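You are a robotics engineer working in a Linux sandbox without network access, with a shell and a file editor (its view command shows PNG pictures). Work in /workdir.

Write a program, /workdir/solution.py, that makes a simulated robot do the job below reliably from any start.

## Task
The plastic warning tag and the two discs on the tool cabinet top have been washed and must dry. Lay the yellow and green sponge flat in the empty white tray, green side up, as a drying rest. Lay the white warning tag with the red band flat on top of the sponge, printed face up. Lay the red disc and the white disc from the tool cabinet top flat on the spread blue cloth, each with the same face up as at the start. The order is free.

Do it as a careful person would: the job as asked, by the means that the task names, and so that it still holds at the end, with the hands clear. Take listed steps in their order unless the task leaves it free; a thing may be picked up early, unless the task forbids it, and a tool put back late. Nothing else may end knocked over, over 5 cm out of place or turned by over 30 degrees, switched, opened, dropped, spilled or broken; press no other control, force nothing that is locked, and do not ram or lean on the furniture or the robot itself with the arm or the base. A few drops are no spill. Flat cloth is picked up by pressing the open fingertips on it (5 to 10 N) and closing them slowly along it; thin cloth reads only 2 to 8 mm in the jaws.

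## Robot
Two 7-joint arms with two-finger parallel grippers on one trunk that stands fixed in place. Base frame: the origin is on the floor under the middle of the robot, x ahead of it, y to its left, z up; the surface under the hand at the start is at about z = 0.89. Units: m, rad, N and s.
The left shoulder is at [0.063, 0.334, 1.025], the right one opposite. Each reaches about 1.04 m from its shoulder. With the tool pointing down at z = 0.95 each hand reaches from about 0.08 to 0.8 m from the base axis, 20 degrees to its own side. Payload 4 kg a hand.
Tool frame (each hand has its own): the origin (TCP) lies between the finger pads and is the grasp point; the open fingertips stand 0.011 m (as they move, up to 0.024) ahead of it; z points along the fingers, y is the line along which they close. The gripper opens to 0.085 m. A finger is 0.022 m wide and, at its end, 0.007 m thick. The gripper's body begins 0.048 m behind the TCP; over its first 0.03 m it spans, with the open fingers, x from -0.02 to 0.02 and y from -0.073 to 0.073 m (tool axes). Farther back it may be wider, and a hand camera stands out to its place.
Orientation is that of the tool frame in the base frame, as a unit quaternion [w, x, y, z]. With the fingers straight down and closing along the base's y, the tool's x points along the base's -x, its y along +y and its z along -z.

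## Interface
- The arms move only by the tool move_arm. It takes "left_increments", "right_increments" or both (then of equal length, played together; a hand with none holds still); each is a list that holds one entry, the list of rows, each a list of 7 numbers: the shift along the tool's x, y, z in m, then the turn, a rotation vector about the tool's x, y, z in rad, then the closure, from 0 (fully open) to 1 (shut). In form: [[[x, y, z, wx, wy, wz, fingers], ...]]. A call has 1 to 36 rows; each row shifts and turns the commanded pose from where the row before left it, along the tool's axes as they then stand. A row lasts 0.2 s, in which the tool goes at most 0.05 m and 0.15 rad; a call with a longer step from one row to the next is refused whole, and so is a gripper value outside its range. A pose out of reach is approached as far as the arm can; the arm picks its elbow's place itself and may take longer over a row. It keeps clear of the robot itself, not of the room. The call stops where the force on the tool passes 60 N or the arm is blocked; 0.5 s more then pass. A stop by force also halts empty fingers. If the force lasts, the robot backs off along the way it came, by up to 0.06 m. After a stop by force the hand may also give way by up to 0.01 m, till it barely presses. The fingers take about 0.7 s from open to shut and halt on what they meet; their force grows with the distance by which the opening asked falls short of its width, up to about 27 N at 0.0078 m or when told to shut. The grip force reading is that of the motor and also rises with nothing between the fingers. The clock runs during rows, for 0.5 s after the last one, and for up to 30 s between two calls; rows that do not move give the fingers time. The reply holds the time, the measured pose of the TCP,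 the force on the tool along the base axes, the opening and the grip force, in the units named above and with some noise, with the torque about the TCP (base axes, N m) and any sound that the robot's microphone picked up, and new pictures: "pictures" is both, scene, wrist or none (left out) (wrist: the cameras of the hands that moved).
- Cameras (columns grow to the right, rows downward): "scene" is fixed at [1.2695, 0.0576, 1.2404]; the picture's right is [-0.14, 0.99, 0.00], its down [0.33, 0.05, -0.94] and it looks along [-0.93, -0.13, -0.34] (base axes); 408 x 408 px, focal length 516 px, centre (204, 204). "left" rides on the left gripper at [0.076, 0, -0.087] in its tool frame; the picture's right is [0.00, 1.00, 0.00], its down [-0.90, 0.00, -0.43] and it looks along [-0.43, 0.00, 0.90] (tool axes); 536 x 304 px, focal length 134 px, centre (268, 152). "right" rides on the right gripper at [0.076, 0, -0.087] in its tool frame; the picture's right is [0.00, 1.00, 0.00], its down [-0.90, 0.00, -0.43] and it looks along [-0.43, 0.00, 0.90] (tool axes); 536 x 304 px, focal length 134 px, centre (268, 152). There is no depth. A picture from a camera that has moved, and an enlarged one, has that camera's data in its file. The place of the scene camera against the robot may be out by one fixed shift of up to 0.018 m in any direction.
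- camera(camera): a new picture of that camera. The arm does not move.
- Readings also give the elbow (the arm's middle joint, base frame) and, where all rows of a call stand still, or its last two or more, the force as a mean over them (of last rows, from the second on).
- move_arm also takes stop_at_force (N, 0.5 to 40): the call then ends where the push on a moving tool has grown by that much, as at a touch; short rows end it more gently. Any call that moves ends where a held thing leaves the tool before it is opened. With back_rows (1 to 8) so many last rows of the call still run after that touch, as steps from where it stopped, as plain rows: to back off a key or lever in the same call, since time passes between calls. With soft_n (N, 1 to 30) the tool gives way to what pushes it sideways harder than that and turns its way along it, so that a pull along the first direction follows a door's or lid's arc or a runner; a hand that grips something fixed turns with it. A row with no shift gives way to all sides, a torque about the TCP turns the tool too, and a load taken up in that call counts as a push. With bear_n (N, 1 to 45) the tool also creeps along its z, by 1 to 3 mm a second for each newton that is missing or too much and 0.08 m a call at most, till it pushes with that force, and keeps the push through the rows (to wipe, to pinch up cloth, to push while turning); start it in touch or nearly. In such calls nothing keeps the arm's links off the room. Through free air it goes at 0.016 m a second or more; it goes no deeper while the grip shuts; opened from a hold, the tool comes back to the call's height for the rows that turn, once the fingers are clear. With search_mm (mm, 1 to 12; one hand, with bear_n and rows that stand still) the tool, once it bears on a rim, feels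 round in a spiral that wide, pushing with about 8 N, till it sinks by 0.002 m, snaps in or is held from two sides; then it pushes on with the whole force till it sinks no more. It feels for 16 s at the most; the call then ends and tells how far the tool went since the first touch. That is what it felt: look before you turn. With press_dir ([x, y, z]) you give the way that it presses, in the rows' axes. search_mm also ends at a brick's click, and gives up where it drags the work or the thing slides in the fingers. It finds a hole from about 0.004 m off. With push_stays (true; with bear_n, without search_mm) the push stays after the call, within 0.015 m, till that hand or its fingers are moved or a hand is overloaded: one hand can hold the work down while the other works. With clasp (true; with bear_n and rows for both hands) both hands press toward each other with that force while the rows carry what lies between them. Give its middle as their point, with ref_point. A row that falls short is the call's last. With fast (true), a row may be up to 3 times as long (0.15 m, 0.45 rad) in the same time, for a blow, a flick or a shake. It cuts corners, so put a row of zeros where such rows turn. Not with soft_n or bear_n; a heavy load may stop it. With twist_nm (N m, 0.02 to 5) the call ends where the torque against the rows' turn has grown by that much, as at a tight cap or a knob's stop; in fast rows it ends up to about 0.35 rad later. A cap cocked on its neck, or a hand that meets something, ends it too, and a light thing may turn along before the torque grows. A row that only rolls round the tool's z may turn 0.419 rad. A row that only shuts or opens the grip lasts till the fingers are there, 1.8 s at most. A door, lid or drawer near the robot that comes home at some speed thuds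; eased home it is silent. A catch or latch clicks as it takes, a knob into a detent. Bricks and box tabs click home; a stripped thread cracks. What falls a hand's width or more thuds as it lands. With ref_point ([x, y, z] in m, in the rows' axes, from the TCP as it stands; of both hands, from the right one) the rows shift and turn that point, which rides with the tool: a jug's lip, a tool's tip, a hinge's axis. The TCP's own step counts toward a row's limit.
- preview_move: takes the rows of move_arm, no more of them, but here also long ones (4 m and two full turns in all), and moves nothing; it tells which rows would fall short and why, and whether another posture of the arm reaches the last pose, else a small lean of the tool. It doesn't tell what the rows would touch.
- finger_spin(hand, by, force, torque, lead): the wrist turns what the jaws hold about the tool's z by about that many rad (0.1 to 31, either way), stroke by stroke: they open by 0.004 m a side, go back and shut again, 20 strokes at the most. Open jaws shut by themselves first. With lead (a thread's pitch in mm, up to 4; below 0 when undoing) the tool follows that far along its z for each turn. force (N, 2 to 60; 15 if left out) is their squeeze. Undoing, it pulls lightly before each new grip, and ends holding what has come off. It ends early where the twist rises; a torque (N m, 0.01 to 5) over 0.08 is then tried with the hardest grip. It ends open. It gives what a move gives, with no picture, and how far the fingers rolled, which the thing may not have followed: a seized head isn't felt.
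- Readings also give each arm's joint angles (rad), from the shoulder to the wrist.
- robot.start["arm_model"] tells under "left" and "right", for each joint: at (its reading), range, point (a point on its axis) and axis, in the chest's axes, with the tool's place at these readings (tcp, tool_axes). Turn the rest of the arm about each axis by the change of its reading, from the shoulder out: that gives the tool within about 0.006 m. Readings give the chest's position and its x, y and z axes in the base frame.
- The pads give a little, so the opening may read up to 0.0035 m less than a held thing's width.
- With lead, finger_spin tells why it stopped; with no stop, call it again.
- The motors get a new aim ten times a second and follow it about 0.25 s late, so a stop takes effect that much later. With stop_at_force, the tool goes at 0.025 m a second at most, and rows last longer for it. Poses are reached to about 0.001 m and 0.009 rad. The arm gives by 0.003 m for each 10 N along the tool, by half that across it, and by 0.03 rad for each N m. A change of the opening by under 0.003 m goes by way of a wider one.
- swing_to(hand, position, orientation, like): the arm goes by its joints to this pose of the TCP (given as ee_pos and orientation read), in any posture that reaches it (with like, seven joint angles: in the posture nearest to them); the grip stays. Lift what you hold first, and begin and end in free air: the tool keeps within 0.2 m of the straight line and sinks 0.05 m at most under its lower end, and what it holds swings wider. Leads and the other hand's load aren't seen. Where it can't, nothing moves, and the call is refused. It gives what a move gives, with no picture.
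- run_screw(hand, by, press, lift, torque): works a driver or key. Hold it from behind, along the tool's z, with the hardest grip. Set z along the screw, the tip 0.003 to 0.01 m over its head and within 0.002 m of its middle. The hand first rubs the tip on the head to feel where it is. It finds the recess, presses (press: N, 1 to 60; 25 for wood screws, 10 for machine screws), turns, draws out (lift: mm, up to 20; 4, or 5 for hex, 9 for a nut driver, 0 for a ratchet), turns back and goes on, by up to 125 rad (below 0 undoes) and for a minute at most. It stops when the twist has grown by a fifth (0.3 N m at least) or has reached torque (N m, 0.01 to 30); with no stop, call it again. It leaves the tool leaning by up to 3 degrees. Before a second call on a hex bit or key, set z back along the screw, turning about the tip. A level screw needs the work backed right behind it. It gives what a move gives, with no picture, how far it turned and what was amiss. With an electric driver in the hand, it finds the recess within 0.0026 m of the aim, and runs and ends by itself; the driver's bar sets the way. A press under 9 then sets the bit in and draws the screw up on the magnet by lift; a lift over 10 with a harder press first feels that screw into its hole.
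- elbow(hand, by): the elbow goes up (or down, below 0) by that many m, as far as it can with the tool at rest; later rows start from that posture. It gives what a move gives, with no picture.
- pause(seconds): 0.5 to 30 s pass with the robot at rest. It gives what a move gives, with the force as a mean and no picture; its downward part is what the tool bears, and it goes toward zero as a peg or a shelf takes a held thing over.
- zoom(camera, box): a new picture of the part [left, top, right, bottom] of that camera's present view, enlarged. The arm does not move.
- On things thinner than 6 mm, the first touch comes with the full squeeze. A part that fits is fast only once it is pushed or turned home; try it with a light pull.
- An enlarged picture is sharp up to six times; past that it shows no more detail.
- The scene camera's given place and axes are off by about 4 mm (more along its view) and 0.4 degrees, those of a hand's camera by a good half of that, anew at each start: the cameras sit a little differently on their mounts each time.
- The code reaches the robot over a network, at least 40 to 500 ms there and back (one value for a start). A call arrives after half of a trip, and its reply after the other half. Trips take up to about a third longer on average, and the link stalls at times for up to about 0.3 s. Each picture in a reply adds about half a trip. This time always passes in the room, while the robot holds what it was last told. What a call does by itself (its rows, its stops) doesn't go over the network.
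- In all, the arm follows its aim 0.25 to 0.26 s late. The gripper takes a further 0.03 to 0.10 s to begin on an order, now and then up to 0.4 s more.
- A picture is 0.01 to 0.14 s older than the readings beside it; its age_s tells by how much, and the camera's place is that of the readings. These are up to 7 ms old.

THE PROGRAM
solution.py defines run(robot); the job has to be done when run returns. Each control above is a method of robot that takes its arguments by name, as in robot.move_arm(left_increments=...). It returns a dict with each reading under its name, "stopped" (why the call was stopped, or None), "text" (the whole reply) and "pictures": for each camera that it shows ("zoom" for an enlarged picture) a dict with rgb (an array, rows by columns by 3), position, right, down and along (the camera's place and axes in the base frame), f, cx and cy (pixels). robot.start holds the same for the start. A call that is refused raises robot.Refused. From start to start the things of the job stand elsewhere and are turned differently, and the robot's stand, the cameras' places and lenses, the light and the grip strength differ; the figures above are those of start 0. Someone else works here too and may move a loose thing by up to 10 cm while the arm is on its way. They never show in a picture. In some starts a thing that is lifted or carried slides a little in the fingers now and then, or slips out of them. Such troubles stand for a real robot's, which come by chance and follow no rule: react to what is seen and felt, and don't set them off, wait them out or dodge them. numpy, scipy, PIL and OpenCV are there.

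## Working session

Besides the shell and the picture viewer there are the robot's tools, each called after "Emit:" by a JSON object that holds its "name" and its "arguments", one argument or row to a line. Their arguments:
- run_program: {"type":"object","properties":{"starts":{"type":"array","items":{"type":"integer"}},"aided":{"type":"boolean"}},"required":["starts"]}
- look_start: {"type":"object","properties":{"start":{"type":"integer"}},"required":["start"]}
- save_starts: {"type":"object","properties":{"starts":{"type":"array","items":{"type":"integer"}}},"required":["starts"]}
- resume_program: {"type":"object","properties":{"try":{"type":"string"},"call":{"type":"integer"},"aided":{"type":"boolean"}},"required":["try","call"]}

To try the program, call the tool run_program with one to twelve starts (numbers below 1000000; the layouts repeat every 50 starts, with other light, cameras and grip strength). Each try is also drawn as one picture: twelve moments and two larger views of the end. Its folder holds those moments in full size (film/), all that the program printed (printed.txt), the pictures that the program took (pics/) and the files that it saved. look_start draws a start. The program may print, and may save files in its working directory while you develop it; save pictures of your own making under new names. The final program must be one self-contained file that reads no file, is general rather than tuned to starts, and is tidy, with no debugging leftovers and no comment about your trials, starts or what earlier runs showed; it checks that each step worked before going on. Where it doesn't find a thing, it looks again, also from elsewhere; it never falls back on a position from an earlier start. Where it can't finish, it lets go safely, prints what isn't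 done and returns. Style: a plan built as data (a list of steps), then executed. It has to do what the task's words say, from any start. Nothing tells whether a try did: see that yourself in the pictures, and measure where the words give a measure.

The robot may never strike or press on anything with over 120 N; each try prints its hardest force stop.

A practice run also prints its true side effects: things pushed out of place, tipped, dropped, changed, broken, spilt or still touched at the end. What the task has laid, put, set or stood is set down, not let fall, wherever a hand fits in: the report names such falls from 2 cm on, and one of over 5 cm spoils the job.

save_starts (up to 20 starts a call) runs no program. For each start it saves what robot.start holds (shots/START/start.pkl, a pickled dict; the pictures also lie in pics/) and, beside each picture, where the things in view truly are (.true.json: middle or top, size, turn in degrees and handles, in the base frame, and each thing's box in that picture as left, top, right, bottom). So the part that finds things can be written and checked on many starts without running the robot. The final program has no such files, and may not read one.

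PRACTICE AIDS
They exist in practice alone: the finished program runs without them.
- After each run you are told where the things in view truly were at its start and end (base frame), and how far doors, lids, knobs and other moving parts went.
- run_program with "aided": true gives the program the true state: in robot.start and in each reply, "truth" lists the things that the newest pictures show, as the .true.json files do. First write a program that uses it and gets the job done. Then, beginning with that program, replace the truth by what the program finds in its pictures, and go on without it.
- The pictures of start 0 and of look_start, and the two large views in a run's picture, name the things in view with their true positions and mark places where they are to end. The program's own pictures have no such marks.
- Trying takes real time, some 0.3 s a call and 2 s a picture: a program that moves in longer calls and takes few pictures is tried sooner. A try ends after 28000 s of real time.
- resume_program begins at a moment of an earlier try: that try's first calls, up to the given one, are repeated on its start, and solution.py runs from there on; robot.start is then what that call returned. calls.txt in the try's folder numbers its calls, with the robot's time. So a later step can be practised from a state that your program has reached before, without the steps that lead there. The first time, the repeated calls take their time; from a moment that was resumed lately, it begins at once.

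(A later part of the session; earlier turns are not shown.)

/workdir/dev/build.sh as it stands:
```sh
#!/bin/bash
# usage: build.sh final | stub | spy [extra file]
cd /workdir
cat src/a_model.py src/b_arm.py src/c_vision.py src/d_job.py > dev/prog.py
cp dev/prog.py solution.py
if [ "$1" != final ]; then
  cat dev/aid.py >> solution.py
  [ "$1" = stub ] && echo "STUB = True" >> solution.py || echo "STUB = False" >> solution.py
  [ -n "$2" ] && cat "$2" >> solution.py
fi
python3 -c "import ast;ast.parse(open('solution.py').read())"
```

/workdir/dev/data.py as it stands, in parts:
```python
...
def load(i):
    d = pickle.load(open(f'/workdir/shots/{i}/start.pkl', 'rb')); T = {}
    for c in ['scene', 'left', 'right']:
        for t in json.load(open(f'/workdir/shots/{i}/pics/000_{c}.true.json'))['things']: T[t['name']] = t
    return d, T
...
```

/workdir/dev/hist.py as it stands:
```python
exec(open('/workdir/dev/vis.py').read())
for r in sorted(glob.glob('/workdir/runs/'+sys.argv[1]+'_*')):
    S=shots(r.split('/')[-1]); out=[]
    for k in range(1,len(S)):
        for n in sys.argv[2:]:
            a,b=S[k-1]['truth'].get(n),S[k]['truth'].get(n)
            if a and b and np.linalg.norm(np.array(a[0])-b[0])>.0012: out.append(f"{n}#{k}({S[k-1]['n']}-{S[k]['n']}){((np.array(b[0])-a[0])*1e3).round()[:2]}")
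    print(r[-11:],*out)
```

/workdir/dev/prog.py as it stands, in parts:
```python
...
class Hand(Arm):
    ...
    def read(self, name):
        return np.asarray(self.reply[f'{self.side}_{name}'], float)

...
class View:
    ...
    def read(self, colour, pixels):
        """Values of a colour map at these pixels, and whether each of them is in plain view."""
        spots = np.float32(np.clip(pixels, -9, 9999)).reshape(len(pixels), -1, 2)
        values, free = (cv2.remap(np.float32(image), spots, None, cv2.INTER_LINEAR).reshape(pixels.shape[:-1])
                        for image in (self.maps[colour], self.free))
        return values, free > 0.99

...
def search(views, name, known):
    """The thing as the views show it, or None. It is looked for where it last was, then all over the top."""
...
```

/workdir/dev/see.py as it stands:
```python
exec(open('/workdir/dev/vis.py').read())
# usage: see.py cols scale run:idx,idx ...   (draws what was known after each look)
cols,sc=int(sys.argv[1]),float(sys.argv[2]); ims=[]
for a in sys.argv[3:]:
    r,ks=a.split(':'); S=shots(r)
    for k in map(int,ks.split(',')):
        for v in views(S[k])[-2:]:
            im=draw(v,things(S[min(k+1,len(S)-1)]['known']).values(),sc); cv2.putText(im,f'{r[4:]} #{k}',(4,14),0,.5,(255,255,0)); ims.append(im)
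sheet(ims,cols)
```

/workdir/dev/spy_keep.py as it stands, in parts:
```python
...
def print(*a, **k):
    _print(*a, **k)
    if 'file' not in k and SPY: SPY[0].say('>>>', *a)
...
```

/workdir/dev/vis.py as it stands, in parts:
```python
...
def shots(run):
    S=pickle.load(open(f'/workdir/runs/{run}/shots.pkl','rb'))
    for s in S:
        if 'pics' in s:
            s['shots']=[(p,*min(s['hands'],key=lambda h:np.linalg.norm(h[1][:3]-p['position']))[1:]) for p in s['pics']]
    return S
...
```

```bash
cd /workdir && grep -E ' r n=' runs/019_start135/log.txt | sed -E 's/ e \[[^]]*\] roll [-0-9]+ F \[[^]]*\]//' | sed -n '101,122p' | cut -c1-130; for r in 018_start82 017_start25 019_start70; do echo $r; python3 - $r <<'EOF'
import re,sys,numpy as np
last={'l':0,'r':0}; prev={}
for l in open(f'/workdir/runs/{sys.argv[1]}/log.txt'):
    m=re.search(r' ([lr]) n=.* el \[([^]]*)\]',l)
    if m:
        d=np.linalg.norm([float(x) for x in m[2].split()])
        s=re.sub(r' e \[[^]]*\] roll [-0-9]+ F \[[^]]*\]','',l)[:130].rstrip()
        if abs(d-last[m[1]])>60: print('   ',prev.get(m[1])); print('-> ',s)
        last[m[1]]=d; prev[m[1]]=s
EOF
done; ls runs/019_start135; ls dev
```

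```text
184 t=360.9 travel<approach    r n=13 [ 0.479 -0.017  1.014  3.162  0.317] w 0.0825 g 0.0 el [-24  49  -6] q7 -0.36  
186 t=363.8 approach           r n= 8 [ 0.481 -0.023  0.984  3.136  0.311] w 0.0825 g 0.1 el [-22  52  -5] q7 -0.35  
188 t=365.3 pick               r n= 1 [ 0.482 -0.021  0.983  3.132  0.315] w 0.0825 g 0.2 el [-24  50  -6] q7 -0.35  
189 t=367.8 pick               r n= 9 [ 0.481 -0.021  0.949  3.132  0.317] w 0.0825 g 0.1 el [-29  51  -7] q7 -0.33  
190 t=369.4 pick               r n= 3 [ 0.482 -0.021  0.95   3.132  0.315] w 0.0495 g 5.9 el [-29  51  -7] q7 -0.33  
191 t=370.7 pick               r n= 3 [ 0.482 -0.021  0.95   3.131  0.315] w 0.0495 g 5.6 el [-29  51  -7] q7 -0.33  
192 t=372.3 pick               r n= 5 [ 0.482 -0.021  0.969  3.131  0.315] w 0.0495 g 4.9 el [-27  49  -6] q7 -0.35  
193 t=375.4 travel<carry       r n=11 [ 0.388 -0.029  0.963  3.15  -0.271] w 0.0495 g 5.4 el [-49  45  -5] q7 -0.74  
195 t=377.0 carry              r n= 3 [ 0.388 -0.029  0.963  3.15  -0.277] w 0.0495 g 5.1 el [-48  46  -5] q7 -0.75  
196 t=377.9 put                r n= 1 [ 0.389 -0.028  0.962  3.15  -0.277] w 0.0495 g 4.5 el [-49  45  -7] q7 -0.75  
197 t=380.2 put                r n= 8 [ 0.389 -0.028  0.932  3.15  -0.277] w 0.0495 g 5.6 el [-52  51  -6] q7 -0.73  
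198 t=382.6 feel_down<put      r n=15 [ 0.389 -0.028  0.925  3.15  -0.279] w 0.0495 g 5.3 el [-53  51 -10] q7 -0.73 stopped in row
199 t=383.6 put                r n= 2 [ 0.389 -0.028  0.926  3.15  -0.279] w 0.0495 g 5.4 el [-54  48  -6] q7 -0.73  
200 t=385.1 let_go<put         r n= 3 [ 0.389 -0.028  0.926  3.141 -0.279] w 0.0715 g 0.1 el [-54  52  -7] q7 -0.74  
201 t=386.5 let_go<put         r n= 4 [ 0.388 -0.028  0.986  3.142 -0.279] w 0.0715 g 0.0 el [-44  41  -4] q7 -0.78  
203 t=390.7 travel<park        r n=13 [ 0.329 -0.38   1.189  2.763 -0.005] w 0.0715 g 0.1 el [   9 -121  -18] q7 -0.58  
223 t=430.3 travel<survey      r n=15 [ 0.499 -0.15   1.189  4.712  0.003] w 0.085 g 0.2 el [ 96 -92 -48] q7 0.73  
227 t=439.1 travel<approach    r n=13 [ 0.508 -0.118  1.129  4.289  0.075] w 0.0784 g 0.2 el [ 129 -104  -84] q7 0.13  SHORT
229 t=444.5 travel<survey      r n= 5 [ 0.499 -0.151  1.19   4.71  -0.004] w 0.0852 g 0.0 el [ 103 -103  -57] q7 0.69  
233 t=453.5 travel<approach    r n=13 [ 0.506 -0.118  1.129  4.293  0.078] w 0.0786 g 0.0 el [ 130 -105  -84] q7 0.13  SHORT
235 t=458.8 travel<survey      r n= 5 [ 0.5   -0.151  1.191  4.718 -0.001] w 0.0852 g 0.0 el [ 103 -100  -54] q7 0.71  
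239 t=469.5 travel<approach    r n= 9 [ 0.599 -0.097  1.004  4.609 -0.006] w 0.0601 g 0.0 el [ 108 -125 -102] q7 0.53  SHORT
018_start82
    None
->    3 t=  4.3 let_go<recover     r n= 3 [ 0.398 -0.231  1.146  6.281  0.002] w 0.0856 g 0.1 el [  69 -114  -25] q7 2.44
      5 t=  9.1 travel<survey      l n=13 [0.5   0.15  1.191 1.569 0.001] w 0.0853 g 0.0 el [ -7 -21   0] q7 1.28
->    9 t= 21.7 travel<survey      l n=24 [0.54  0.22  1.188 4.712 0.001] w 0.0853 g 0.0 el [ -1 -84 -19] q7 -1.51
     63 t=129.0 pick               r n= 5 [ 0.628 -0.186  0.944  1.551 -0.438] w 0.0498 g 3.6 el [  8 -17  -1] q7 -2.13
->   64 t=133.9 travel<carry       r n=19 [ 0.641 -0.016  0.946  3.145 -0.436] w 0.0498 g 3.8 el [ 51 -62 -16] q7 -1.07
     75 t=153.7 let_go<put         r n= 4 [ 0.778 -0.02   0.992  3.136 -0.436] w 0.0716 g 0.1 el [ 27 -41  -8] q7 -0.66
->   78 t=159.9 travel<approach    r n=11 [ 0.503 -0.215  0.964  4.228 -0.353] w 0.0775 g 0.0 el [  44 -189  -66] q7 0.42
     87 t=175.9 pick               r n= 4 [ 0.505 -0.21   0.925  4.231 -0.338] w 0.0598 g 14.7 el [  46 -186  -65] q7 0.39
->   88 t=180.0 travel<carry       r n=15 [ 0.639 -0.017  0.928  3.154 -0.336] w 0.0598 g 14.9 el [ 47 -59 -12] q7 -0.94
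017_start25
    None
->    1 t=  1.2 let_go<recover     l n= 3 [ 0.389  0.246  1.143 -0.     0.002] w 0.0852 g 0.0 el [ 85 142 -37] q7 2.36
      2 t=  2.4 let_go<recover     l n= 3 [ 0.388  0.246  1.19  -0.     0.002] w 0.0852 g 0.1 el [ 84 130 -33] q7 2.39
->    5 t=  8.2 travel<survey      l n=13 [0.5   0.15  1.19  1.574 0.003] w 0.0852 g 0.0 el [ 53  70 -17] q7 0.90
      5 t=  8.2 travel<survey      l n=13 [0.5   0.15  1.19  1.574 0.003] w 0.0852 g 0.0 el [ 53  70 -17] q7 0.90
->    9 t= 19.8 travel<survey      l n=24 [0.539 0.22  1.19  4.711 0.001] w 0.0852 g 0.0 el [ 8 21  0] q7 -1.86
      9 t= 19.8 travel<survey      l n=24 [0.539 0.22  1.19  4.711 0.001] w 0.0852 g 0.0 el [ 8 21  0] q7 -1.86
->   13 t= 35.7 travel<survey      l n=30 [0.531 0.201 1.19  0.702 0.001] w 0.0852 g 0.1 el [ 52  85 -31] q7 1.84
     13 t= 35.7 travel<survey      l n=30 [0.531 0.201 1.19  0.702 0.001] w 0.0852 g 0.1 el [ 52  85 -31] q7 1.84
->   17 t= 53.8 travel<park        l n=24 [0.329 0.38  1.192 3.806 0.002] w 0.0852 g 0.1 el [  3 -18   2] q7 -0.41
     57 t=131.9 let_go<put         l n= 4 [ 0.66  -0.1    0.98   2.59  -0.242] w 0.0539 g 0.1 el [ 35  42 -14] q7 -0.25
->   60 t=137.9 travel<approach    l n=14 [0.535 0.309 0.982 2.677 0.004] w 0.0819 g 0.1 el [ 20 116 -26] q7 0.03
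019_start70
     27 t= 59.4 let_go<recover     r n= 4 [ 0.62  -0.092  0.99   1.555  0.129] w 0.0782 g 0.1 el [-20  81 -18] q7 -1.64
->   29 t= 68.9 travel<survey      r n=24 [ 0.502 -0.149  1.19   4.712  0.003] w 0.0851 g 0.0 el [-2  8  2] q7 1.23
    180 t=344.7 pick               l n= 4 [ 0.683  0.216  0.926  2.017 -0.292] w 0.0596 g 19.1 el [  0 -61  -9] q7 1.40
->  181 t=349.0 travel<carry       l n=17 [ 0.55  -0.029  0.925  3.128 -0.303] w 0.0596 g 19.2 el [ -85 -119  -48] q7 -0.25
    188 t=357.7 let_go<recover     l n= 2 [ 0.508 -0.029  0.99   3.135 -0.299] w 0.085 g 0.2 el [ -85 -115  -38] q7 -0.33
->  189 t=361.0 travel<survey      l n=13 [ 0.499  0.149  1.191  1.572 -0.001] w 0.085 g 0.1 el [-17 -53  -5] q7 1.38
calls.txt
film
film.png
log.txt
pics
printed.txt
shots.pkl
solution.py
aid.py
base.py
bot.py
build.sh
chk.py
col.py
data.py
drops.py
final.py
heldstat.py
hist.py
kin.py
lay.py
lg.sh
ll.sh
mont.py
moves.py
offplan.py
prog.py
replay.py
rim.py
see.py
shots.py
spy_keep.py
sub.py
t1.py
t10.py
t11.py
t2.py
t3.py
t4.py
t5.py
t6.py
t7.py
t8.py
t9.py
vis.py
```

```bash
cd /workdir && cat dev/kin.py | head -40; cat > solution.py <<'EOF'
import numpy as np
from scipy.spatial.transform import Rotation
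def run(robot):
    rep = robot.start
    print(rep['right_joint angles'], rep['right_ee_pos'], rep['right_elbow'], rep['left_joint angles'])
    R = Rotation.from_quat(np.roll(rep['right_orientation'], -1)).as_matrix()
    row = [*(R.T @ np.array([0.03, 0.12, -0.22])).tolist(), 0, 0, 1.5, 0]
    print(robot.preview_move(right_increments=[[row]])['text'])
    r = robot.elbow(hand='right', by=0.1)
    print(r['text'][:300], r['right_joint angles'], r['right_elbow'], r['t'] - rep['t'])
    print(robot.preview_move(right_increments=[[row]])['text'])
    r2 = robot.swing_to(hand='right', position=list(r['right_ee_pos']), orientation=list(r['right_orientation']), like=[0.5, 0.3, 0, 1.3, 0, 1.6, 1.2])
    print(r2['text'][:300], r2['right_joint angles'], r2['right_elbow'], r2['right_ee_pos'], r2['t'] - r['t'])
    print(robot.preview_move(right_increments=[[row]])['text'])
EOF
```

```text
import numpy as np
from scipy.spatial.transform import Rotation as Rot
def axrot(a, t):
    K = np.array([[0, -a[2], a[1]], [a[2], 0, -a[0]], [-a[1], a[0], 0]])
    return np.eye(3) + np.sin(t) * K + (1 - np.cos(t)) * K @ K
class Arm:
    def __init__(s, start, h):
        m = start['arm_model'][h]; c = np.array(start['chest position']); C = np.array(start['chest axes']).T
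        s.q0 = np.array(m['at']); s.lim = np.array(m['range'])
        s.pt = np.array(m['point']) @ C.T + c; s.ax = np.array(m['axis']) @ C.T; s.ax /= np.linalg.norm(s.ax, axis=1)[:, None]
        s.tcp = C @ np.array(m['tcp']) + c; s.R = C @ np.array(m['tool_axes']).T
    def fk(s, q):
        R = np.eye(3); t = np.zeros(3); P = []; A = []
        for i in range(7):
            p = R @ s.pt[i] + t; a = R @ s.ax[i]; P.append(p); A.append(a)
            Q = axrot(a, q[i] - s.q0[i]); R = Q @ R; t = Q @ (t - p) + p
        return R @ s.tcp + t, R @ s.R, np.array(P), np.array(A)
```

Emit:
{"name": "resume_program", "arguments": {
  "try": "019_start135",
  "call": 226,
  "aided": true
}}

```text
start 135: the program ran to its end; ended at 444 s after 5 calls; force stops 0; side effects: disc red doesn't lie flat; picture: runs/020_start135/film.png
truly, at the start (base frame, m): sponge middle [0.546, 0.206, 0.906]; white stock tray top [0.41, -0.03, 0.893], turned 90.0 degrees; warning tag middle [0.703, 0.176, 0.891], turned 169.0 degrees; red disc middle [0.596, -0.025, 0.892], turned -42.0 degrees; microfibre cloth middle [0.624, -0.218, 0.893]; white disc middle [0.703, 0.003, 0.892], turned -15.0 degrees; spray bottle trigger middle [0.369, 0.269, 1.07], turned to -0.0 degrees (shut 0.0, open 20.0); spray bottle middle [0.38, 0.24, 1.002], turned -70.0 degrees; stock tray middle [0.41, -0.03, 0.905], turned 90.0 degrees; top tool cabinet drawer middle [0.653, -0.03, 0.776], slid to 0.0 (shut 0.0, open 0.415)
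truly, at the end (base frame, m): sponge middle [0.403, -0.028, 0.91]; white stock tray top [0.402, -0.03, 0.893], turned 90.0 degrees; warning tag middle [0.519, -0.026, 0.907], turned -90.0 degrees; red disc middle [0.618, -0.083, 0.898], turned -44.0 degrees; microfibre cloth middle [0.624, -0.218, 0.893]; white disc middle [0.655, -0.223, 0.898], turned -20.0 degrees; spray bottle trigger middle [0.369, 0.269, 1.07], turned to -0.0 degrees (shut 0.0, open 20.0); spray bottle middle [0.38, 0.24, 1.002], turned -70.0 degrees; stock tray middle [0.402, -0.03, 0.905], turned 90.0 degrees
truly, parts that move: spray bottle trigger turns from 0 (shut) to 20 (open) degrees: -0 at the start, -0 to -0 on the way, -0 at the end; top tool cabinet drawer slides from 0 (shut) to 415 (open) mm: 0 at the start, 0 to 0 on the way, 0 at the end; emergency stop button slides from 0 (shut) to 8 (open) mm: 0 at the start, 0 to 0 on the way, 0 at the end; main switch turns from 0 (shut) to 90 (open) degrees: 90 at the start, 90 to 90 on the way, 90 at the end
[2.971, -0.682, 1.689, 0.874, 0.768, 2.032, 0.726] [0.4999, -0.1501, 1.1879] [0.3197, -0.3639, 1.3532] [0.148, -0.098, 0.281, 1.482, 0.035, 1.752, -0.225]
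right hand would fall short: row 1 (row 1: joint 1 at its end (1 is at the shoulder); short by 0.069 m and 0.384 rad; another posture of the arm reaches the last pose)
t: 436.2
left_ee_pos: [0.3296, 0.3786, 1.1914]
left_orientation: [-0.004, 0.984, 0.18, 0.0]
left_force: [0.4, -0.3, -0.4]
left_torque: [0.02, -0.01, -0.01]
left_opening: 0.0853
left_gripper_force: 0.2
left_joint angles: [0.148, -0.096, 0.279, 1.48, 0.037, 1.752, -0.225]
left_elbow: [0.0218, 0.3393,  [3.018, -0.569, 2.032, 0.871, 0.541, 1.944, 0.867] [0.2815, -0.3425, 1.3812] 1.599999999999966
right hand would fall short: row 1 (row 1: joint 1 at its end (1 is at the shoulder); short by 0.067 m and 0.384 rad; another posture of the arm reaches the last pose)
t: 443.6
left_ee_pos: [0.3298, 0.3786, 1.1913]
left_orientation: [-0.004, 0.984, 0.18, 0.0]
left_force: [0.2, 0.4, 0.4]
left_torque: [0.0, -0.01, 0.02]
left_opening: 0.0853
left_gripper_force: 0.2
left_joint angles: [0.148, -0.096, 0.279, 1.48, 0.037, 1.752, -0.225]
left_elbow: [0.0218, 0.3393, 1.44 [0.461, 0.433, 0.152, 0.843, -0.066, 1.878, 1.232] [0.2206, -0.2537, 1.4067] [0.4998, -0.1505, 1.1889] 7.400000000000034
every row is in reach
```

```bash
cd /workdir && dev/build.sh spy && python3 - <<'EOF'
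import pickle,glob,numpy as np
np.set_printoptions(precision=2,suppress=True,linewidth=200)
Q=[];P=[]
for f in glob.glob('/workdir/shots/*/start.pkl'):
    s=pickle.load(open(f,'rb'))
    for side in ('left','right'):
        Q.append(s[side+'_joint angles']); P.append(np.abs(s[side+'_ee_pos']))
Q=np.array(Q);P=np.array(P);print(len(Q),Q.min(0),Q.max(0),P.min(0),P.max(0))
print(Q[Q[:,1]<0.0][:,:3].T)
EOF
python3 dev/hist.py 019 tray | grep start132; grep -n '>>>' runs/019_start132/log.txt | cut -c1-110
```

```text
80 [-0.88  0.02 -1.66  1.15 -0.02  1.45 -2.45] [0.7  0.45 0.25 1.55 0.45 1.8  2.95] [0.26 0.07 1.08] [0.49 0.61 1.21]
[]
19_start132 tray#46(247-253)[  8. -29.] tray#49(260-268)[  6. -42.] tray#51(271-277)[  1. -21.]
24:>>> setback: FORCED DROP of the red disc at margin 0.004
43:>>> setback: FORCED DROP of the red disc at margin 0.016
82:>>> setback: FORCED DROP of the white disc at margin -0.003
126:>>> setback: FORCED DROP of the sponge at margin -0.035
154:>>> setback: FORCED DROP of the sponge at margin 0.031
176:>>> setback: the tray was not felt where it should be
194:>>> setback: the left hand stopped in row 4 (left hand): the held thing left the tool; the commanded pose 
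212:>>> setback: the left hand stopped in row 19 (left hand): the held thing left the tool; the commanded pose
235:>>> setback: FORCED DROP of the tag at margin -0.016
252:>>> setback: the tag is not where it was
308:>>> setback: no good grasp on the tag
361:>>> setback: no good grasp on the tag
408:>>> setback: no good grasp on the tag
447:>>> setback: FORCED DROP of the tag at margin 0.005
478:>>> done: the red disc flat on the cloth
479:>>> done: the white disc flat on the cloth
480:>>> done: the sponge flat in the tray, green side up
481:>>> done: the tag flat on the sponge, printed face up
```

```bash
cd /workdir && sed -n '235,290p' runs/019_start132/log.txt | grep -v 'travel<survey' | sed -E 's/ e \[[^]]*\] roll [-0-9]+//; s/ el \[[^]]*\] q7 [-0-9.]+//; s/stopped in row ([0-9]+).*force.*/FORCE \1/' | cut -c1-170; python3 - <<'EOF'
exec(open('/workdir/dev/vis.py').read())
np.set_printoptions(precision=3,suppress=True)
S=shots('019_start132')
for k in (41,42,43,44,45,46,49,51,60,70):
    T=S[k]['truth']; print(k,S[k]['n'],*[f"{n[:3]}{np.array(T[n][0])} {np.degrees(T[n][1]):.0f} t{np.degrees(T[n][2][0]):.0f}" for n in ('tag','sponge','tray')])
EOF
```

```text
>>> setback: FORCED DROP of the tag at margin -0.016
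237 t=520.5 let_go<recover     l n= 3 [ 0.708  0.036  0.957  3.062 -0.346] F [ 0.3 -0.2  0.1] w 0.0852 g 0.0  
238 t=521.5 let_go<recover     l n= 2 [ 0.708  0.035  0.99   3.062 -0.346] F [-0.2 -0.4  0.3] w 0.0852 g 0.2  
242 look#43 x2 4.2s  cab[0.652 0.028 0.89 ]90 clo[-2 -1  0]-1 red[-4  3 -1]-0 spo[ 2 -1 -1]0 tag[ 1 -3 -9]0/[20.  3.]t18 tra[ 0 -2  0]1 whi[-1  1 -1]-0
243 t=545.4 travel<park        r n=20 [ 0.33  -0.38   1.189  2.133 -0.001] F [ 0.2 -0.3 -0.7] w 0.0853 g 0.1  
244 t=548.1 travel<slide       l n=10 [ 0.681  0.031  0.983  1.837 -0.207] F [-1.1 -0.5  0.2] w 0.026 g 0.1  
245 look#44 x1 1.0s  spo[-2  0 -1]0 tag[-3 -2  3]1/[18.  1.]t18 tra[-3 -1  0]0
246 t=556.8 travel<slide       l n= 2 [ 0.677  0.031  0.998  1.829 -0.21 ] F [-0.4 -0.1 -0.5] w 0.026 g 0.1  
247 look#45 x1 1.1s  spo[-2  0 -1]0 tag[-3 -2  3]1/[17.  0.]t18 tra[-3 -1  0]0
248 t=561.5 slide<approach     l n=14 [ 0.677  0.032  0.947  1.829 -0.21 ] F [-0.7 -0.3  0.1] w 0.026 g 0.1  
249 t=564.6 feel_down<slide    l n=15 [ 0.677  0.032  0.938  1.829 -0.21 ] F [-0.7 -0.5  0.2] w 0.026 g 0.0 FORCE 12
250 t=565.6 slide<approach     l n= 2 [ 0.677  0.032  0.937  1.829 -0.21 ] F [0.4 0.  2.2] w 0.026 g 0.0  
251 t=568.2 slide<approach     l n=10 [ 0.678 -0.009  0.936  1.829 -0.209] F [-0.6  0.3  2.2] w 0.026 g 0.4  
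252 t=569.6 slide<approach     l n= 4 [ 0.677 -0.009  0.995  1.829 -0.21 ] F [ 0.1  0.1 -1. ] w 0.026 g 0.2  
253 look#46 x1 8.7s  spo[-1  0 -1]0 tra[-3 -1  0]1
>>> setback: the tag is not where it was
257 look#47 x2 5.2s  cab[0.652 0.028 0.89 ]90 clo[-2 -1  0]-1 red[-4  3 -1]-0 spo[-1  0 -1]0 tag[ 1 -2 -9]-0/[19.  1.]t17 tra[-3 -1  0]1 whi[-1  1 -1]-0
258 t=604.9 travel<park        l n=20 [0.331 0.381 1.189 4.198 0.001] F [0.7 0.2 0.1] w 0.0852 g 0.0  
259 t=607.7 travel<slide       r n=10 [ 0.685  0.001  0.984  4.186 -0.211] F [0.  0.6 0.3] w 0.0261 g 0.1  
260 look#48 x1 1.1s  clo[-2 -1  0]-1 red[-4  3 -1]-0 spo[-5 -2 -1]-0 tag[-5 -2 -1]-1/[16.  0.]t17 tra[-7 -2  0]0 whi[-1  1 -1]-0
261 t=612.3 slide<approach     r n=13 [ 0.685 -0.001  0.937  4.186 -0.211] F [-0.6  0.1 -0.7] w 0.0261 g 0.2 FORCE 13
262 t=613.6 feel_down<slide    r n=20 [ 0.685 -0.001  0.937  4.186 -0.211] F [-0.2 -0.3  2.3] w 0.0261 g 0.1 FORCE 3
263 t=614.9 feel_down<slide    r n=20 [ 0.685 -0.001  0.937  4.186 -0.211] F [0.  1.4 0.8] w 0.0261 g 0.1 FORCE 4
264 t=616.4 feel_down<slide    r n=20 [ 0.685 -0.001  0.937  4.186 -0.211] F [-0.6 -0.2  1.9] w 0.0261 g 0.1 FORCE 4
265 t=617.4 slide<approach     r n= 2 [ 0.685 -0.001  0.937  4.186 -0.212] F [-0.1 -0.2  2.2] w 0.0261 g 0.1  
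266 t=620.0 slide<approach     r n=10 [ 0.685 -0.042  0.935  4.187 -0.205] F [0.3 0.8 2.6] w 0.0261 g 0.1  
267 t=621.5 slide<approach     r n= 4 [ 0.685 -0.042  0.994  4.19  -0.206] F [ 0.3 -0.5 -0.2] w 0.0261 g 0.0  
268 look#49 x1 2.2s  clo[-2 -1  0]-1 red[-4  3 -1]-0 spo[-6 -2 -1]1 tag[-5 -2 -1]-1/[15.  5.]t17 tra[-7 -2  0]-0 whi[-1  1 -1]-0
269 t=631.8 travel<park        l n= 2 [0.33  0.381 1.19  4.149 0.001] F [ 0.  -0.9 -0.8] w 0.0852 g 0.0  
270 t=632.8 travel<slide       r n= 2 [ 0.69  -0.035  0.992  4.187 -0.206] F [ 0.7 -0.6  0.2] w 0.0261 g 0.0  
271 look#50 x1 1.0s  clo[-2 -1  0]-1 red[-4  3 -1]-0 spo[-6 -2 -1]1 tag[-5 -2 -2]-1/[15.  5.]t17 tra[-7 -2  0]-0 whi[-1  1 -1]-0
272 t=637.2 slide<approach     r n=13 [ 0.689 -0.033  0.942  4.187 -0.204] F [0.1 0.1 0.6] w 0.0261 g 0.1  
273 t=639.6 feel_down<slide    r n=15 [ 0.689 -0.033  0.937  4.19  -0.206] F [-0.7 -0.9  1.1] w 0.0261 g 0.1 FORCE 9
274 t=640.6 slide<approach     r n= 2 [ 0.689 -0.033  0.936  4.187 -0.205] F [-0.7 -0.6  2.6] w 0.0261 g 0.1  
275 t=643.2 slide<approach     r n=10 [ 0.689 -0.072  0.935  4.195 -0.208] F [-0.8  0.5  3.2] w 0.0256 g 0.0  
276 t=644.6 slide<approach     r n= 4 [ 0.689 -0.073  0.995  4.193 -0.208] F [ 0.   0.7 -1. ] w 0.0263 g 0.1  
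277 look#51 x1 1.4s  clo[-2 -1  0]-1 red[-4  3 -1]-0 spo[-6 -2 -1]1 tag[-5 -2 -1]-2/[14.  9.]t17 tra[-7 -3  0]0 whi[-1  1 -1]-0
278 t=652.7 travel<slide       r n= 2 [ 0.69  -0.058  0.994  4.193 -0.208] F [0.7 0.1 0.5] w 0.0263 g 0.1  
279 look#52 x1 0.9s  clo[-2 -1  0]-1 red[-4  3 -1]-0 spo[-6 -2 -1]1 tag[-5 -2 -1]-3/[14.  9.]t17 tra[-7 -3  0]0 whi[-1  1 -1]-0
280 t=657.1 slide<approach     r n=14 [ 0.689 -0.059  0.942  4.193 -0.208] F [ 0.2  0.8 -0.3] w 0.0263 g 0.0  
281 t=659.3 feel_down<slide    r n=15 [ 0.689 -0.059  0.936  4.193 -0.208] F [-0.6  0.1  0.1] w 0.0263 g 0.1 FORCE 8
282 t=660.3 slide<approach     r n= 2 [ 0.689 -0.059  0.936  4.192 -0.207] F [-0.7 -0.1  1.8] w 0.0263 g 0.0  
283 t=662.9 slide<approach     r n=10 [ 0.669 -0.093  0.934  4.193 -0.208] F [0.5 0.5 0.2] w 0.0263 g 0.2  
284 t=664.3 slide<approach     r n= 4 [ 0.669 -0.093  0.995  4.195 -0.206] F [0.3 0.8 0. ] w 0.0263 g 0.0  
285 look#53 x1 1.2s  clo[-2 -1  0]-1 spo[-6 -2 -1]0 tag[-4 -2 -1]-3/[14.  9.]t17 tra[-7 -2  0]0 whi[-1  1 -1]-0
286 t=672.3 travel<slide       r n= 3 [ 0.687 -0.06   0.994  4.192 -0.206] F [-0.3 -0.5 -0.5] w 0.0263 g 0.1  
287 look#54 x1 1.1s  clo[-2 -1  0]-1 red[-4  3 -1]-0 spo[-6 -2 -1]1 tag[-5 -2 -2]-3/[14.  8.]t17 tra[-7 -3  0]0 whi[-1  1 -1]-0
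288 t=676.8 slide<approach     r n=13 [ 0.689 -0.061  0.942  4.183 -0.206] F [ 0.6 -0.1 -0.6] w 0.0263 g 0.0  
289 t=679.1 feel_down<slide    r n=15 [ 0.69  -0.061  0.936  4.183 -0.208] F [ 0.  -0.4  1.2] w 0.0263 g 0.1 FORCE 9
290 t=680.1 slide<approach     r n= 2 [ 0.69  -0.061  0.936  4.183 -0.207] F [ 0.4 -0.6  2.8] w 0.0263 g 0.0  
291 t=682.8 slide<approach     r n=10 [ 0.669 -0.096  0.934  4.183 -0.208] F [-0.6 -0.5 -0.8] w 0.0263 g 0.0  
292 t=684.2 slide<approach     r n= 4 [ 0.669 -0.096  0.994  4.183 -0.208] F [ 0.5 -0.3 -1.1] w 0.0263 g 0.1  
41 232 tag[0.637 0.028 0.904] 0 t0 spo[0.784 0.031 0.894] 180 t0 tra[0.791 0.03  0.89 ] -90 t0
42 233 tag[0.637 0.028 0.904] 0 t0 spo[0.784 0.031 0.894] 180 t0 tra[0.791 0.03  0.89 ] -90 t0
43 242 tag[0.681 0.039 0.907] 0 t18 spo[0.784 0.031 0.894] 180 t0 tra[0.791 0.03  0.89 ] -90 t0
44 245 tag[0.681 0.039 0.907] 0 t18 spo[0.784 0.031 0.894] 180 t0 tra[0.791 0.03  0.89 ] -90 t0
45 247 tag[0.681 0.039 0.907] 0 t18 spo[0.784 0.031 0.894] 180 t0 tra[0.791 0.03  0.89 ] -90 t0
46 253 tag[0.684 0.008 0.906] 0 t17 spo[0.794 0.003 0.894] -179 t0 tra[0.799 0.001 0.89 ] -90 t0
49 268 tag[ 0.694 -0.025  0.908] -17 t17 spo[ 0.801 -0.039  0.894] -178 t0 tra[ 0.805 -0.041  0.89 ] -88 t0
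51 277 tag[ 0.698 -0.051  0.908] -28 t17 spo[ 0.802 -0.06   0.894] -177 t0 tra[ 0.806 -0.062  0.89 ] -88 t0
60 313 tag[ 0.694 -0.059  0.908] -32 t16 spo[ 0.803 -0.06   0.894] -177 t0 tra[ 0.807 -0.062  0.89 ] -88 t0
70 354 tag[ 0.69  -0.062  0.907] -32 t16 spo[ 0.803 -0.06   0.894] -176 t0 tra[ 0.807 -0.062  0.89 ] -87 t0
```

```bash
cd /workdir && python3 dev/see.py 2 1.3 019_start132:43,019_start132:44,019_start132:45,019_start132:46 && echo ok
```

```text
Traceback (most recent call last):
  File "/workdir/dev/see.py", line 5, in <module>
    r,ks=a.split(':'); S=shots(r)
    ^^^^
ValueError: too many values to unpack (expected 2)
```

```bash
cd /workdir && grep -n '>>>' runs/019_start81/log.txt | cut -c1-90 | sed -n 6,12p; n=$(grep -n 'row 19' runs/019_start81/log.txt | grep '>>>' | cut -d: -f1); sed -n "$((n-2)),$((n+32))p" runs/019_start81/log.txt | grep -v 'travel<survey' | sed -E 's/ e \[[^]]*\] roll [-0-9]+//; s/ el \[[^]]*\] q7 [-0-9.]+//; s/stopped in row ([0-9]+).*force.*/FORCE \1/' | cut -c1-170; python3 dev/hist.py 019 tag | grep start81
```

```text
175:>>> setback: FORCED DROP of the sponge at margin 0.023
212:>>> setback: the right hand stopped in row 19 (right hand): the held thing left the to
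249:>>> setback: no good grasp on the tag
287:>>> setback: no good grasp on the tag
311:>>> setback: FORCED DROP of the red disc at margin 0.015
331:>>> setback: the right hand stopped in row 1 (right hand): the held thing left the too
354:>>> setback: FORCED DROP of the tag at margin -0.005
212 t=403.6 pick               r n= 4 [0.535 0.133 0.925 1.664 0.3  ] F [-0.1  0.6 -0.7] w 0.0595 g 15.6  
213 t=408.7 travel<carry       r n=19 [ 0.547 -0.097  0.927  3.115  0.297] F [0.5 0.7 1.1] w 0.0526 g 0.1 stopped in row 19 (right hand): the held thing left the tool 
>>> setback: the right hand stopped in row 19 (right hand): the held thing left the tool; the commanded pose is now the measured one
214 t=409.9 let_go<recover     r n= 3 [ 0.547 -0.097  0.927  3.115  0.297] F [ 0.3 -0.   0.5] w 0.0776 g 0.0  
215 t=411.3 let_go<recover     r n= 4 [ 0.547 -0.097  0.99   3.115  0.295] F [-0.3  1.2  0.2] w 0.0776 g 0.2  
219 look#51 x2 2.9s  cab[ 0.544 -0.083  0.89 ]91 clo[ -4 -12   0]-0 red[ 1 -7 -4]-0/[-0. -0.]t14 spo[-3 -3 -1]0 tag[ 6 -4 -4]2/[0. 0.]t8 tra[ 0 -5  0]-0 whi[ 4 -3 -1]-0
220 t=426.3 travel<park        l n=15 [ 0.331  0.379  1.191  3.483 -0.006] F [0.6 0.4 0.5] w 0.0851 g 0.1  
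221 t=429.6 travel<approach    r n=13 [ 0.549 -0.104  0.965  3.183  0.303] F [ 0.2 -0.2  0.2] w 0.0783 g 0.0  
222 look#52 x1 0.4s  red[-2 -6 -4]-0/[-0. -0.]t14 spo[-3 -3 -1]0 tag[-4 -5 -4]-0/[-0. -0.]t8 whi[ 0 -8 -1]-0
223 t=433.2 approach           r n=12 [ 0.546 -0.101  0.918  3.138  0.293] F [-0.1 -0.2 -0.2] w 0.0783 g 0.1  
224 look#53 x1 0.9s  red[-1 -4  1]-0/[  3. -10.]t14 tag[-1 -4  1]0/[-0. -8.]t8
225 t=435.5 approach           r n= 3 [ 0.546 -0.102  0.96   3.141  0.291] F [-0.4 -0.2 -0.8] w 0.0783 g 0.1  
226 t=437.6 travel<approach    r n= 2 [ 0.548 -0.102  0.972  3.139  0.291] F [ 0.7 -0.3  0.2] w 0.0783 g 0.0  
227 look#54 x1 0.5s  clo[-8 -5  0]2 red[-2 -6 -4]-0/[-0. -0.]t14 spo[-3 -3 -1]0 tag[-3 -5 -4]-0/[-0. -0.]t8 whi[-1 -8 -1]-0
228 t=441.7 approach           r n=14 [ 0.544 -0.103  0.917  3.14   0.301] F [ 0.9 -0.5 -0.5] w 0.0783 g 0.1  
229 look#55 x1 0.9s  red[-1 -4  1]-0/[  3. -10.]t14 tag[-1 -4  1]0/[-0. -8.]t8
230 t=444.0 approach           r n= 3 [ 0.543 -0.102  0.957  3.14   0.301] F [ 0.3 -0.8  0.8] w 0.0783 g 0.1  
231 t=446.3 travel<approach    r n= 2 [ 0.545 -0.102  0.973  3.148  0.301] F [-0.7 -0.1  0.2] w 0.0783 g 0.0  
232 look#56 x1 0.5s  clo[-8 -6  0]2 red[-2 -6 -4]-0/[-0. -0.]t14 spo[-3 -3 -1]0 tag[-4 -5 -4]-0/[-0. -0.]t8 whi[-1 -9 -1]-0
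233 t=450.4 approach           r n=14 [ 0.544 -0.102  0.917  3.14   0.295] F [ 0.9 -1.3 -0.1] w 0.0783 g 0.0  
234 look#57 x1 1.0s  red[-1 -4  2]-0/[  3. -10.]t14 tag[-1 -4  1]0/[-0. -8.]t8
235 t=452.8 approach           r n= 3 [ 0.546 -0.101  0.957  3.14   0.293] F [-0.7 -0.8  0.1] w 0.0783 g 0.1  
236 t=455.2 travel<approach    r n= 2 [ 0.547 -0.1    0.972  3.14   0.293] F [ 0.2 -0.3 -0.1] w 0.0783 g 0.0  
237 look#58 x1 0.4s  red[-2 -6 -4]-0/[-0. -0.]t14 spo[-3 -3 -1]0 tag[-3 -5 -4]-0/[-0. -0.]t8 whi[ 0 -8 -1]-0
238 t=459.2 approach           r n=14 [ 0.543 -0.104  0.917  3.14   0.295] F [-0.6  0.3 -0.1] w 0.0783 g 0.0  
239 look#59 x1 1.0s  red[-1 -4  1]-0/[  2. -10.]t14 tag[-1 -4  1]0/[-0. -8.]t8
240 t=461.6 approach           r n= 3 [ 0.543 -0.103  0.957  3.14   0.291] F [-0.2  0.4 -0.1] w 0.0783 g 0.0  
241 t=463.6 travel<approach    r n= 2 [ 0.544 -0.102  0.969  3.15   0.293] F [-0.5 -0.7  0.5] w 0.0783 g 0.1  
242 look#60 x1 0.4s  red[-2 -6 -4]0/[-0. -0.]t14 spo[-3 -3 -1]0 tag[-3 -5 -4]-0/[-0. -0.]t8 whi[ 0 -8 -1]-0
243 t=467.4 approach           r n=13 [ 0.544 -0.103  0.919  3.14   0.303] F [-0.8  0.1  0.7] w 0.0783 g 0.0  
244 look#61 x1 1.1s  red[-1 -4  1]0/[  1. -11.]t14 tag[-1 -4  1]0/[-0. -8.]t8
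245 t=469.9 approach           r n= 3 [ 0.544 -0.105  0.96   3.14   0.303] F [-0.3 -0.4  0.8] w 0.0783 g 0.1  
246 t=472.3 travel<approach    r n= 2 [ 0.547 -0.103  0.973  3.14   0.303] F [ 0.3  1.  -0.2] w 0.0783 g 0.1  
019_start81 tag#51(206-219)[  12. -229.] tag#82(304-318)[ 18. -18.] tag#85(323-331)[ 32. -24.] tag#89(343-351)[-38.  52.] tag#91(352-361)[-41.  -1.] tag#94(366-373)[36.  2.] tag#96(374-383)[-108.    2.] tag#99(388-395)[-34.  -7.] tag#101(396-399)[4. 7.] tag#102(399-407)[ 2. -1.]
```

```bash
cd /workdir && n=$(grep -n 'no good grasp on the tag' runs/019_start132/log.txt | sed -n 2p | cut -d: -f1); sed -n "$((n-12)),$((n))p" runs/019_start132/log.txt | grep -v 'travel<survey' | sed -E 's/ e \[[^]]*\] roll [-0-9]+//; s/ el \[[^]]*\] q7 [-0-9.]+//; s/stopped in row ([0-9]+).*force.*/FORCE \1/' | cut -c1-150; echo; n=$(grep -n 'tray was not felt' runs/019_start132/log.txt | cut -d: -f1); sed -n "$((n-20)),$((n+5))p" runs/019_start132/log.txt | grep -v 'travel<survey' | sed -E 's/ e \[[^]]*\] roll [-0-9]+//; s/ el \[[^]]*\] q7 [-0-9.]+//; s/stopped in row ([0-9]+).*force.*/FORCE \1/' | cut -c1-170
```

```text
351 t=838.7 slide<approach     r n= 2 [ 0.687 -0.071  0.936  4.451 -0.209] F [-1.8 -1.   2.3] w 0.0262 g 0.0  
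352 t=841.3 slide<approach     r n=10 [ 0.686 -0.111  0.934  4.453 -0.209] F [-0.7  0.3  0.2] w 0.0262 g 0.1  
353 t=842.7 slide<approach     r n= 4 [ 0.686 -0.112  0.995  4.453 -0.209] F [0.4 0.5 0.2] w 0.0262 g 0.0  
354 look#70 x1 1.0s  spo[-5 -3 -1]0 tag[-4 -4 -1]-1/[13.  9.]t16 tra[-6 -2  0]-1
355 t=851.0 travel<slide       r n= 3 [ 0.686 -0.072  0.993  4.452 -0.207] F [ 0.2 -0.6  0. ] w 0.0262 g 0.0  
356 look#71 x1 1.3s  clo[-2 -1  0]-1 spo[-5 -3 -1]0 tag[-4 -3 -1]-2/[13.  8.]t16 tra[-6 -4  0]-0 whi[-1  1 -1]-0
357 t=855.7 slide<approach     r n=13 [ 0.685 -0.071  0.941  4.451 -0.208] F [-1.   0.7  0.4] w 0.0262 g 0.0  
358 t=857.9 feel_down<slide    r n=15 [ 0.685 -0.071  0.936  4.451 -0.208] F [-0.7  0.   0.3] w 0.0262 g 0.0 FORCE 8
359 t=858.9 slide<approach     r n= 2 [ 0.684 -0.071  0.935  4.451 -0.209] F [-0.6 -0.1  2.1] w 0.0256 g 0.0  
360 t=861.5 slide<approach     r n=10 [ 0.683 -0.112  0.933  4.453 -0.209] F [-0.4 -0.5  0.9] w 0.0262 g 0.1  
361 t=862.9 slide<approach     r n= 4 [ 0.685 -0.111  0.993  4.453 -0.209] F [ 0.2 -0.2 -0.1] w 0.0262 g 0.0  
362 look#72 x1 0.9s  spo[-5 -3 -1]0 tag[-3 -3 -1]-1/[13.  9.]t15 tra[-7 -2  0]-1
>>> setback: no good grasp on the tag

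157 t=333.5 let_go<recover     r n= 2 [ 0.745 -0.013  0.99   6.253  0.358] F [ 0.1  0.2 -0.7] w 0.0852 g 0.0  
161 look#28 x2 4.3s  cab[0.652 0.028 0.89 ]90 clo[-2 -1  0]-1 red[-4  3 -1]-0 spo[-10  -2  -2]1/[-26.   3.]t0 tag[4 3 0]0 tra[-6  3  0]0 whi[-3  0 -1]-0
162 t=352.5 travel<park        l n=21 [0.331 0.38  1.188 4.228 0.005] F [0.1 1.7 0. ] w 0.0852 g 0.2  
163 t=355.9 travel<approach    r n=13 [ 0.738 -0.016  1.001  3.145 -0.315] F [-0.1  0.2  0.3] w 0.0824 g 0.0  
164 look#29 x1 0.5s  spo[-12   3  -1]-0/[-25.   1.]t0 tra[-5  2  0]0
165 t=358.5 approach           r n= 7 [ 0.735 -0.011  0.976  3.136 -0.315] F [-0.3 -0.5  0.1] w 0.0824 g 0.1  
166 look#30 x1 0.5s  spo[-12   3  -1]-0/[-24.   1.]t0 tra[-6  2  0]0
167 t=360.0 pick               r n= 1 [ 0.736 -0.011  0.976  3.129 -0.313] F [ 0.   1.2 -0.5] w 0.0824 g 0.0  
168 t=362.4 pick               r n= 9 [ 0.735 -0.011  0.941  3.129 -0.313] F [-0.7 -0.2 -0.6] w 0.0824 g 0.0  
169 t=364.0 pick               r n= 3 [ 0.735 -0.011  0.942  3.129 -0.311] F [0.2 0.1 1.3] w 0.0496 g 6.6  
170 t=365.2 pick               r n= 3 [ 0.735 -0.011  0.942  3.129 -0.311] F [ 0.4 -0.4  2.2] w 0.0496 g 6.9  
171 t=366.8 pick               r n= 5 [ 0.735 -0.011  0.961  3.129 -0.311] F [-0.2  0.7  0.8] w 0.0495 g 6.0  
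172 t=368.9 travel<carry       r n= 6 [ 0.77   0.032  0.966  3.14  -0.735] F [0.3 0.8 0.6] w 0.0495 g 6.0  
173 look#31 x1 0.2s  spo[-1  2 -6]1/[-0.  1.]t0 tra[-5  3  0]0
174 t=370.5 carry              r n= 3 [ 0.77   0.032  0.965  3.14  -0.735] F [-0.2 -0.  -0.2] w 0.0495 g 5.7  
175 t=371.3 put                r n= 1 [ 0.768  0.031  0.966  3.14  -0.735] F [-0.4  0.7 -0.3] w 0.0495 g 6.0  
176 t=373.7 put                r n= 8 [ 0.766  0.031  0.935  3.14  -0.735] F [-0.5  0.3 -0.4] w 0.0495 g 5.6  
177 t=377.4 feel_down<put      r n=15 [ 0.766  0.031  0.921  3.14  -0.735] F [-0.3  0.3  1.5] w 0.0502 g 6.3  
>>> setback: the tray was not felt where it should be
178 t=379.1 recover            r n=36 [ 0.766  0.031  0.919  3.142 -0.737] F [ 0.4 -0.4  1.3] w 0.0502 g 6.8 FORCE 5
179 t=381.0 let_go<recover     r n= 3 [ 0.766  0.031  0.919  3.141 -0.737] F [-0.1  0.   1. ] w 0.0721 g 0.1  
180 t=382.4 let_go<recover     r n= 4 [ 0.766  0.03   0.989  3.142 -0.737] F [ 0.7 -0.1 -0.4] w 0.0721 g 0.0  
```

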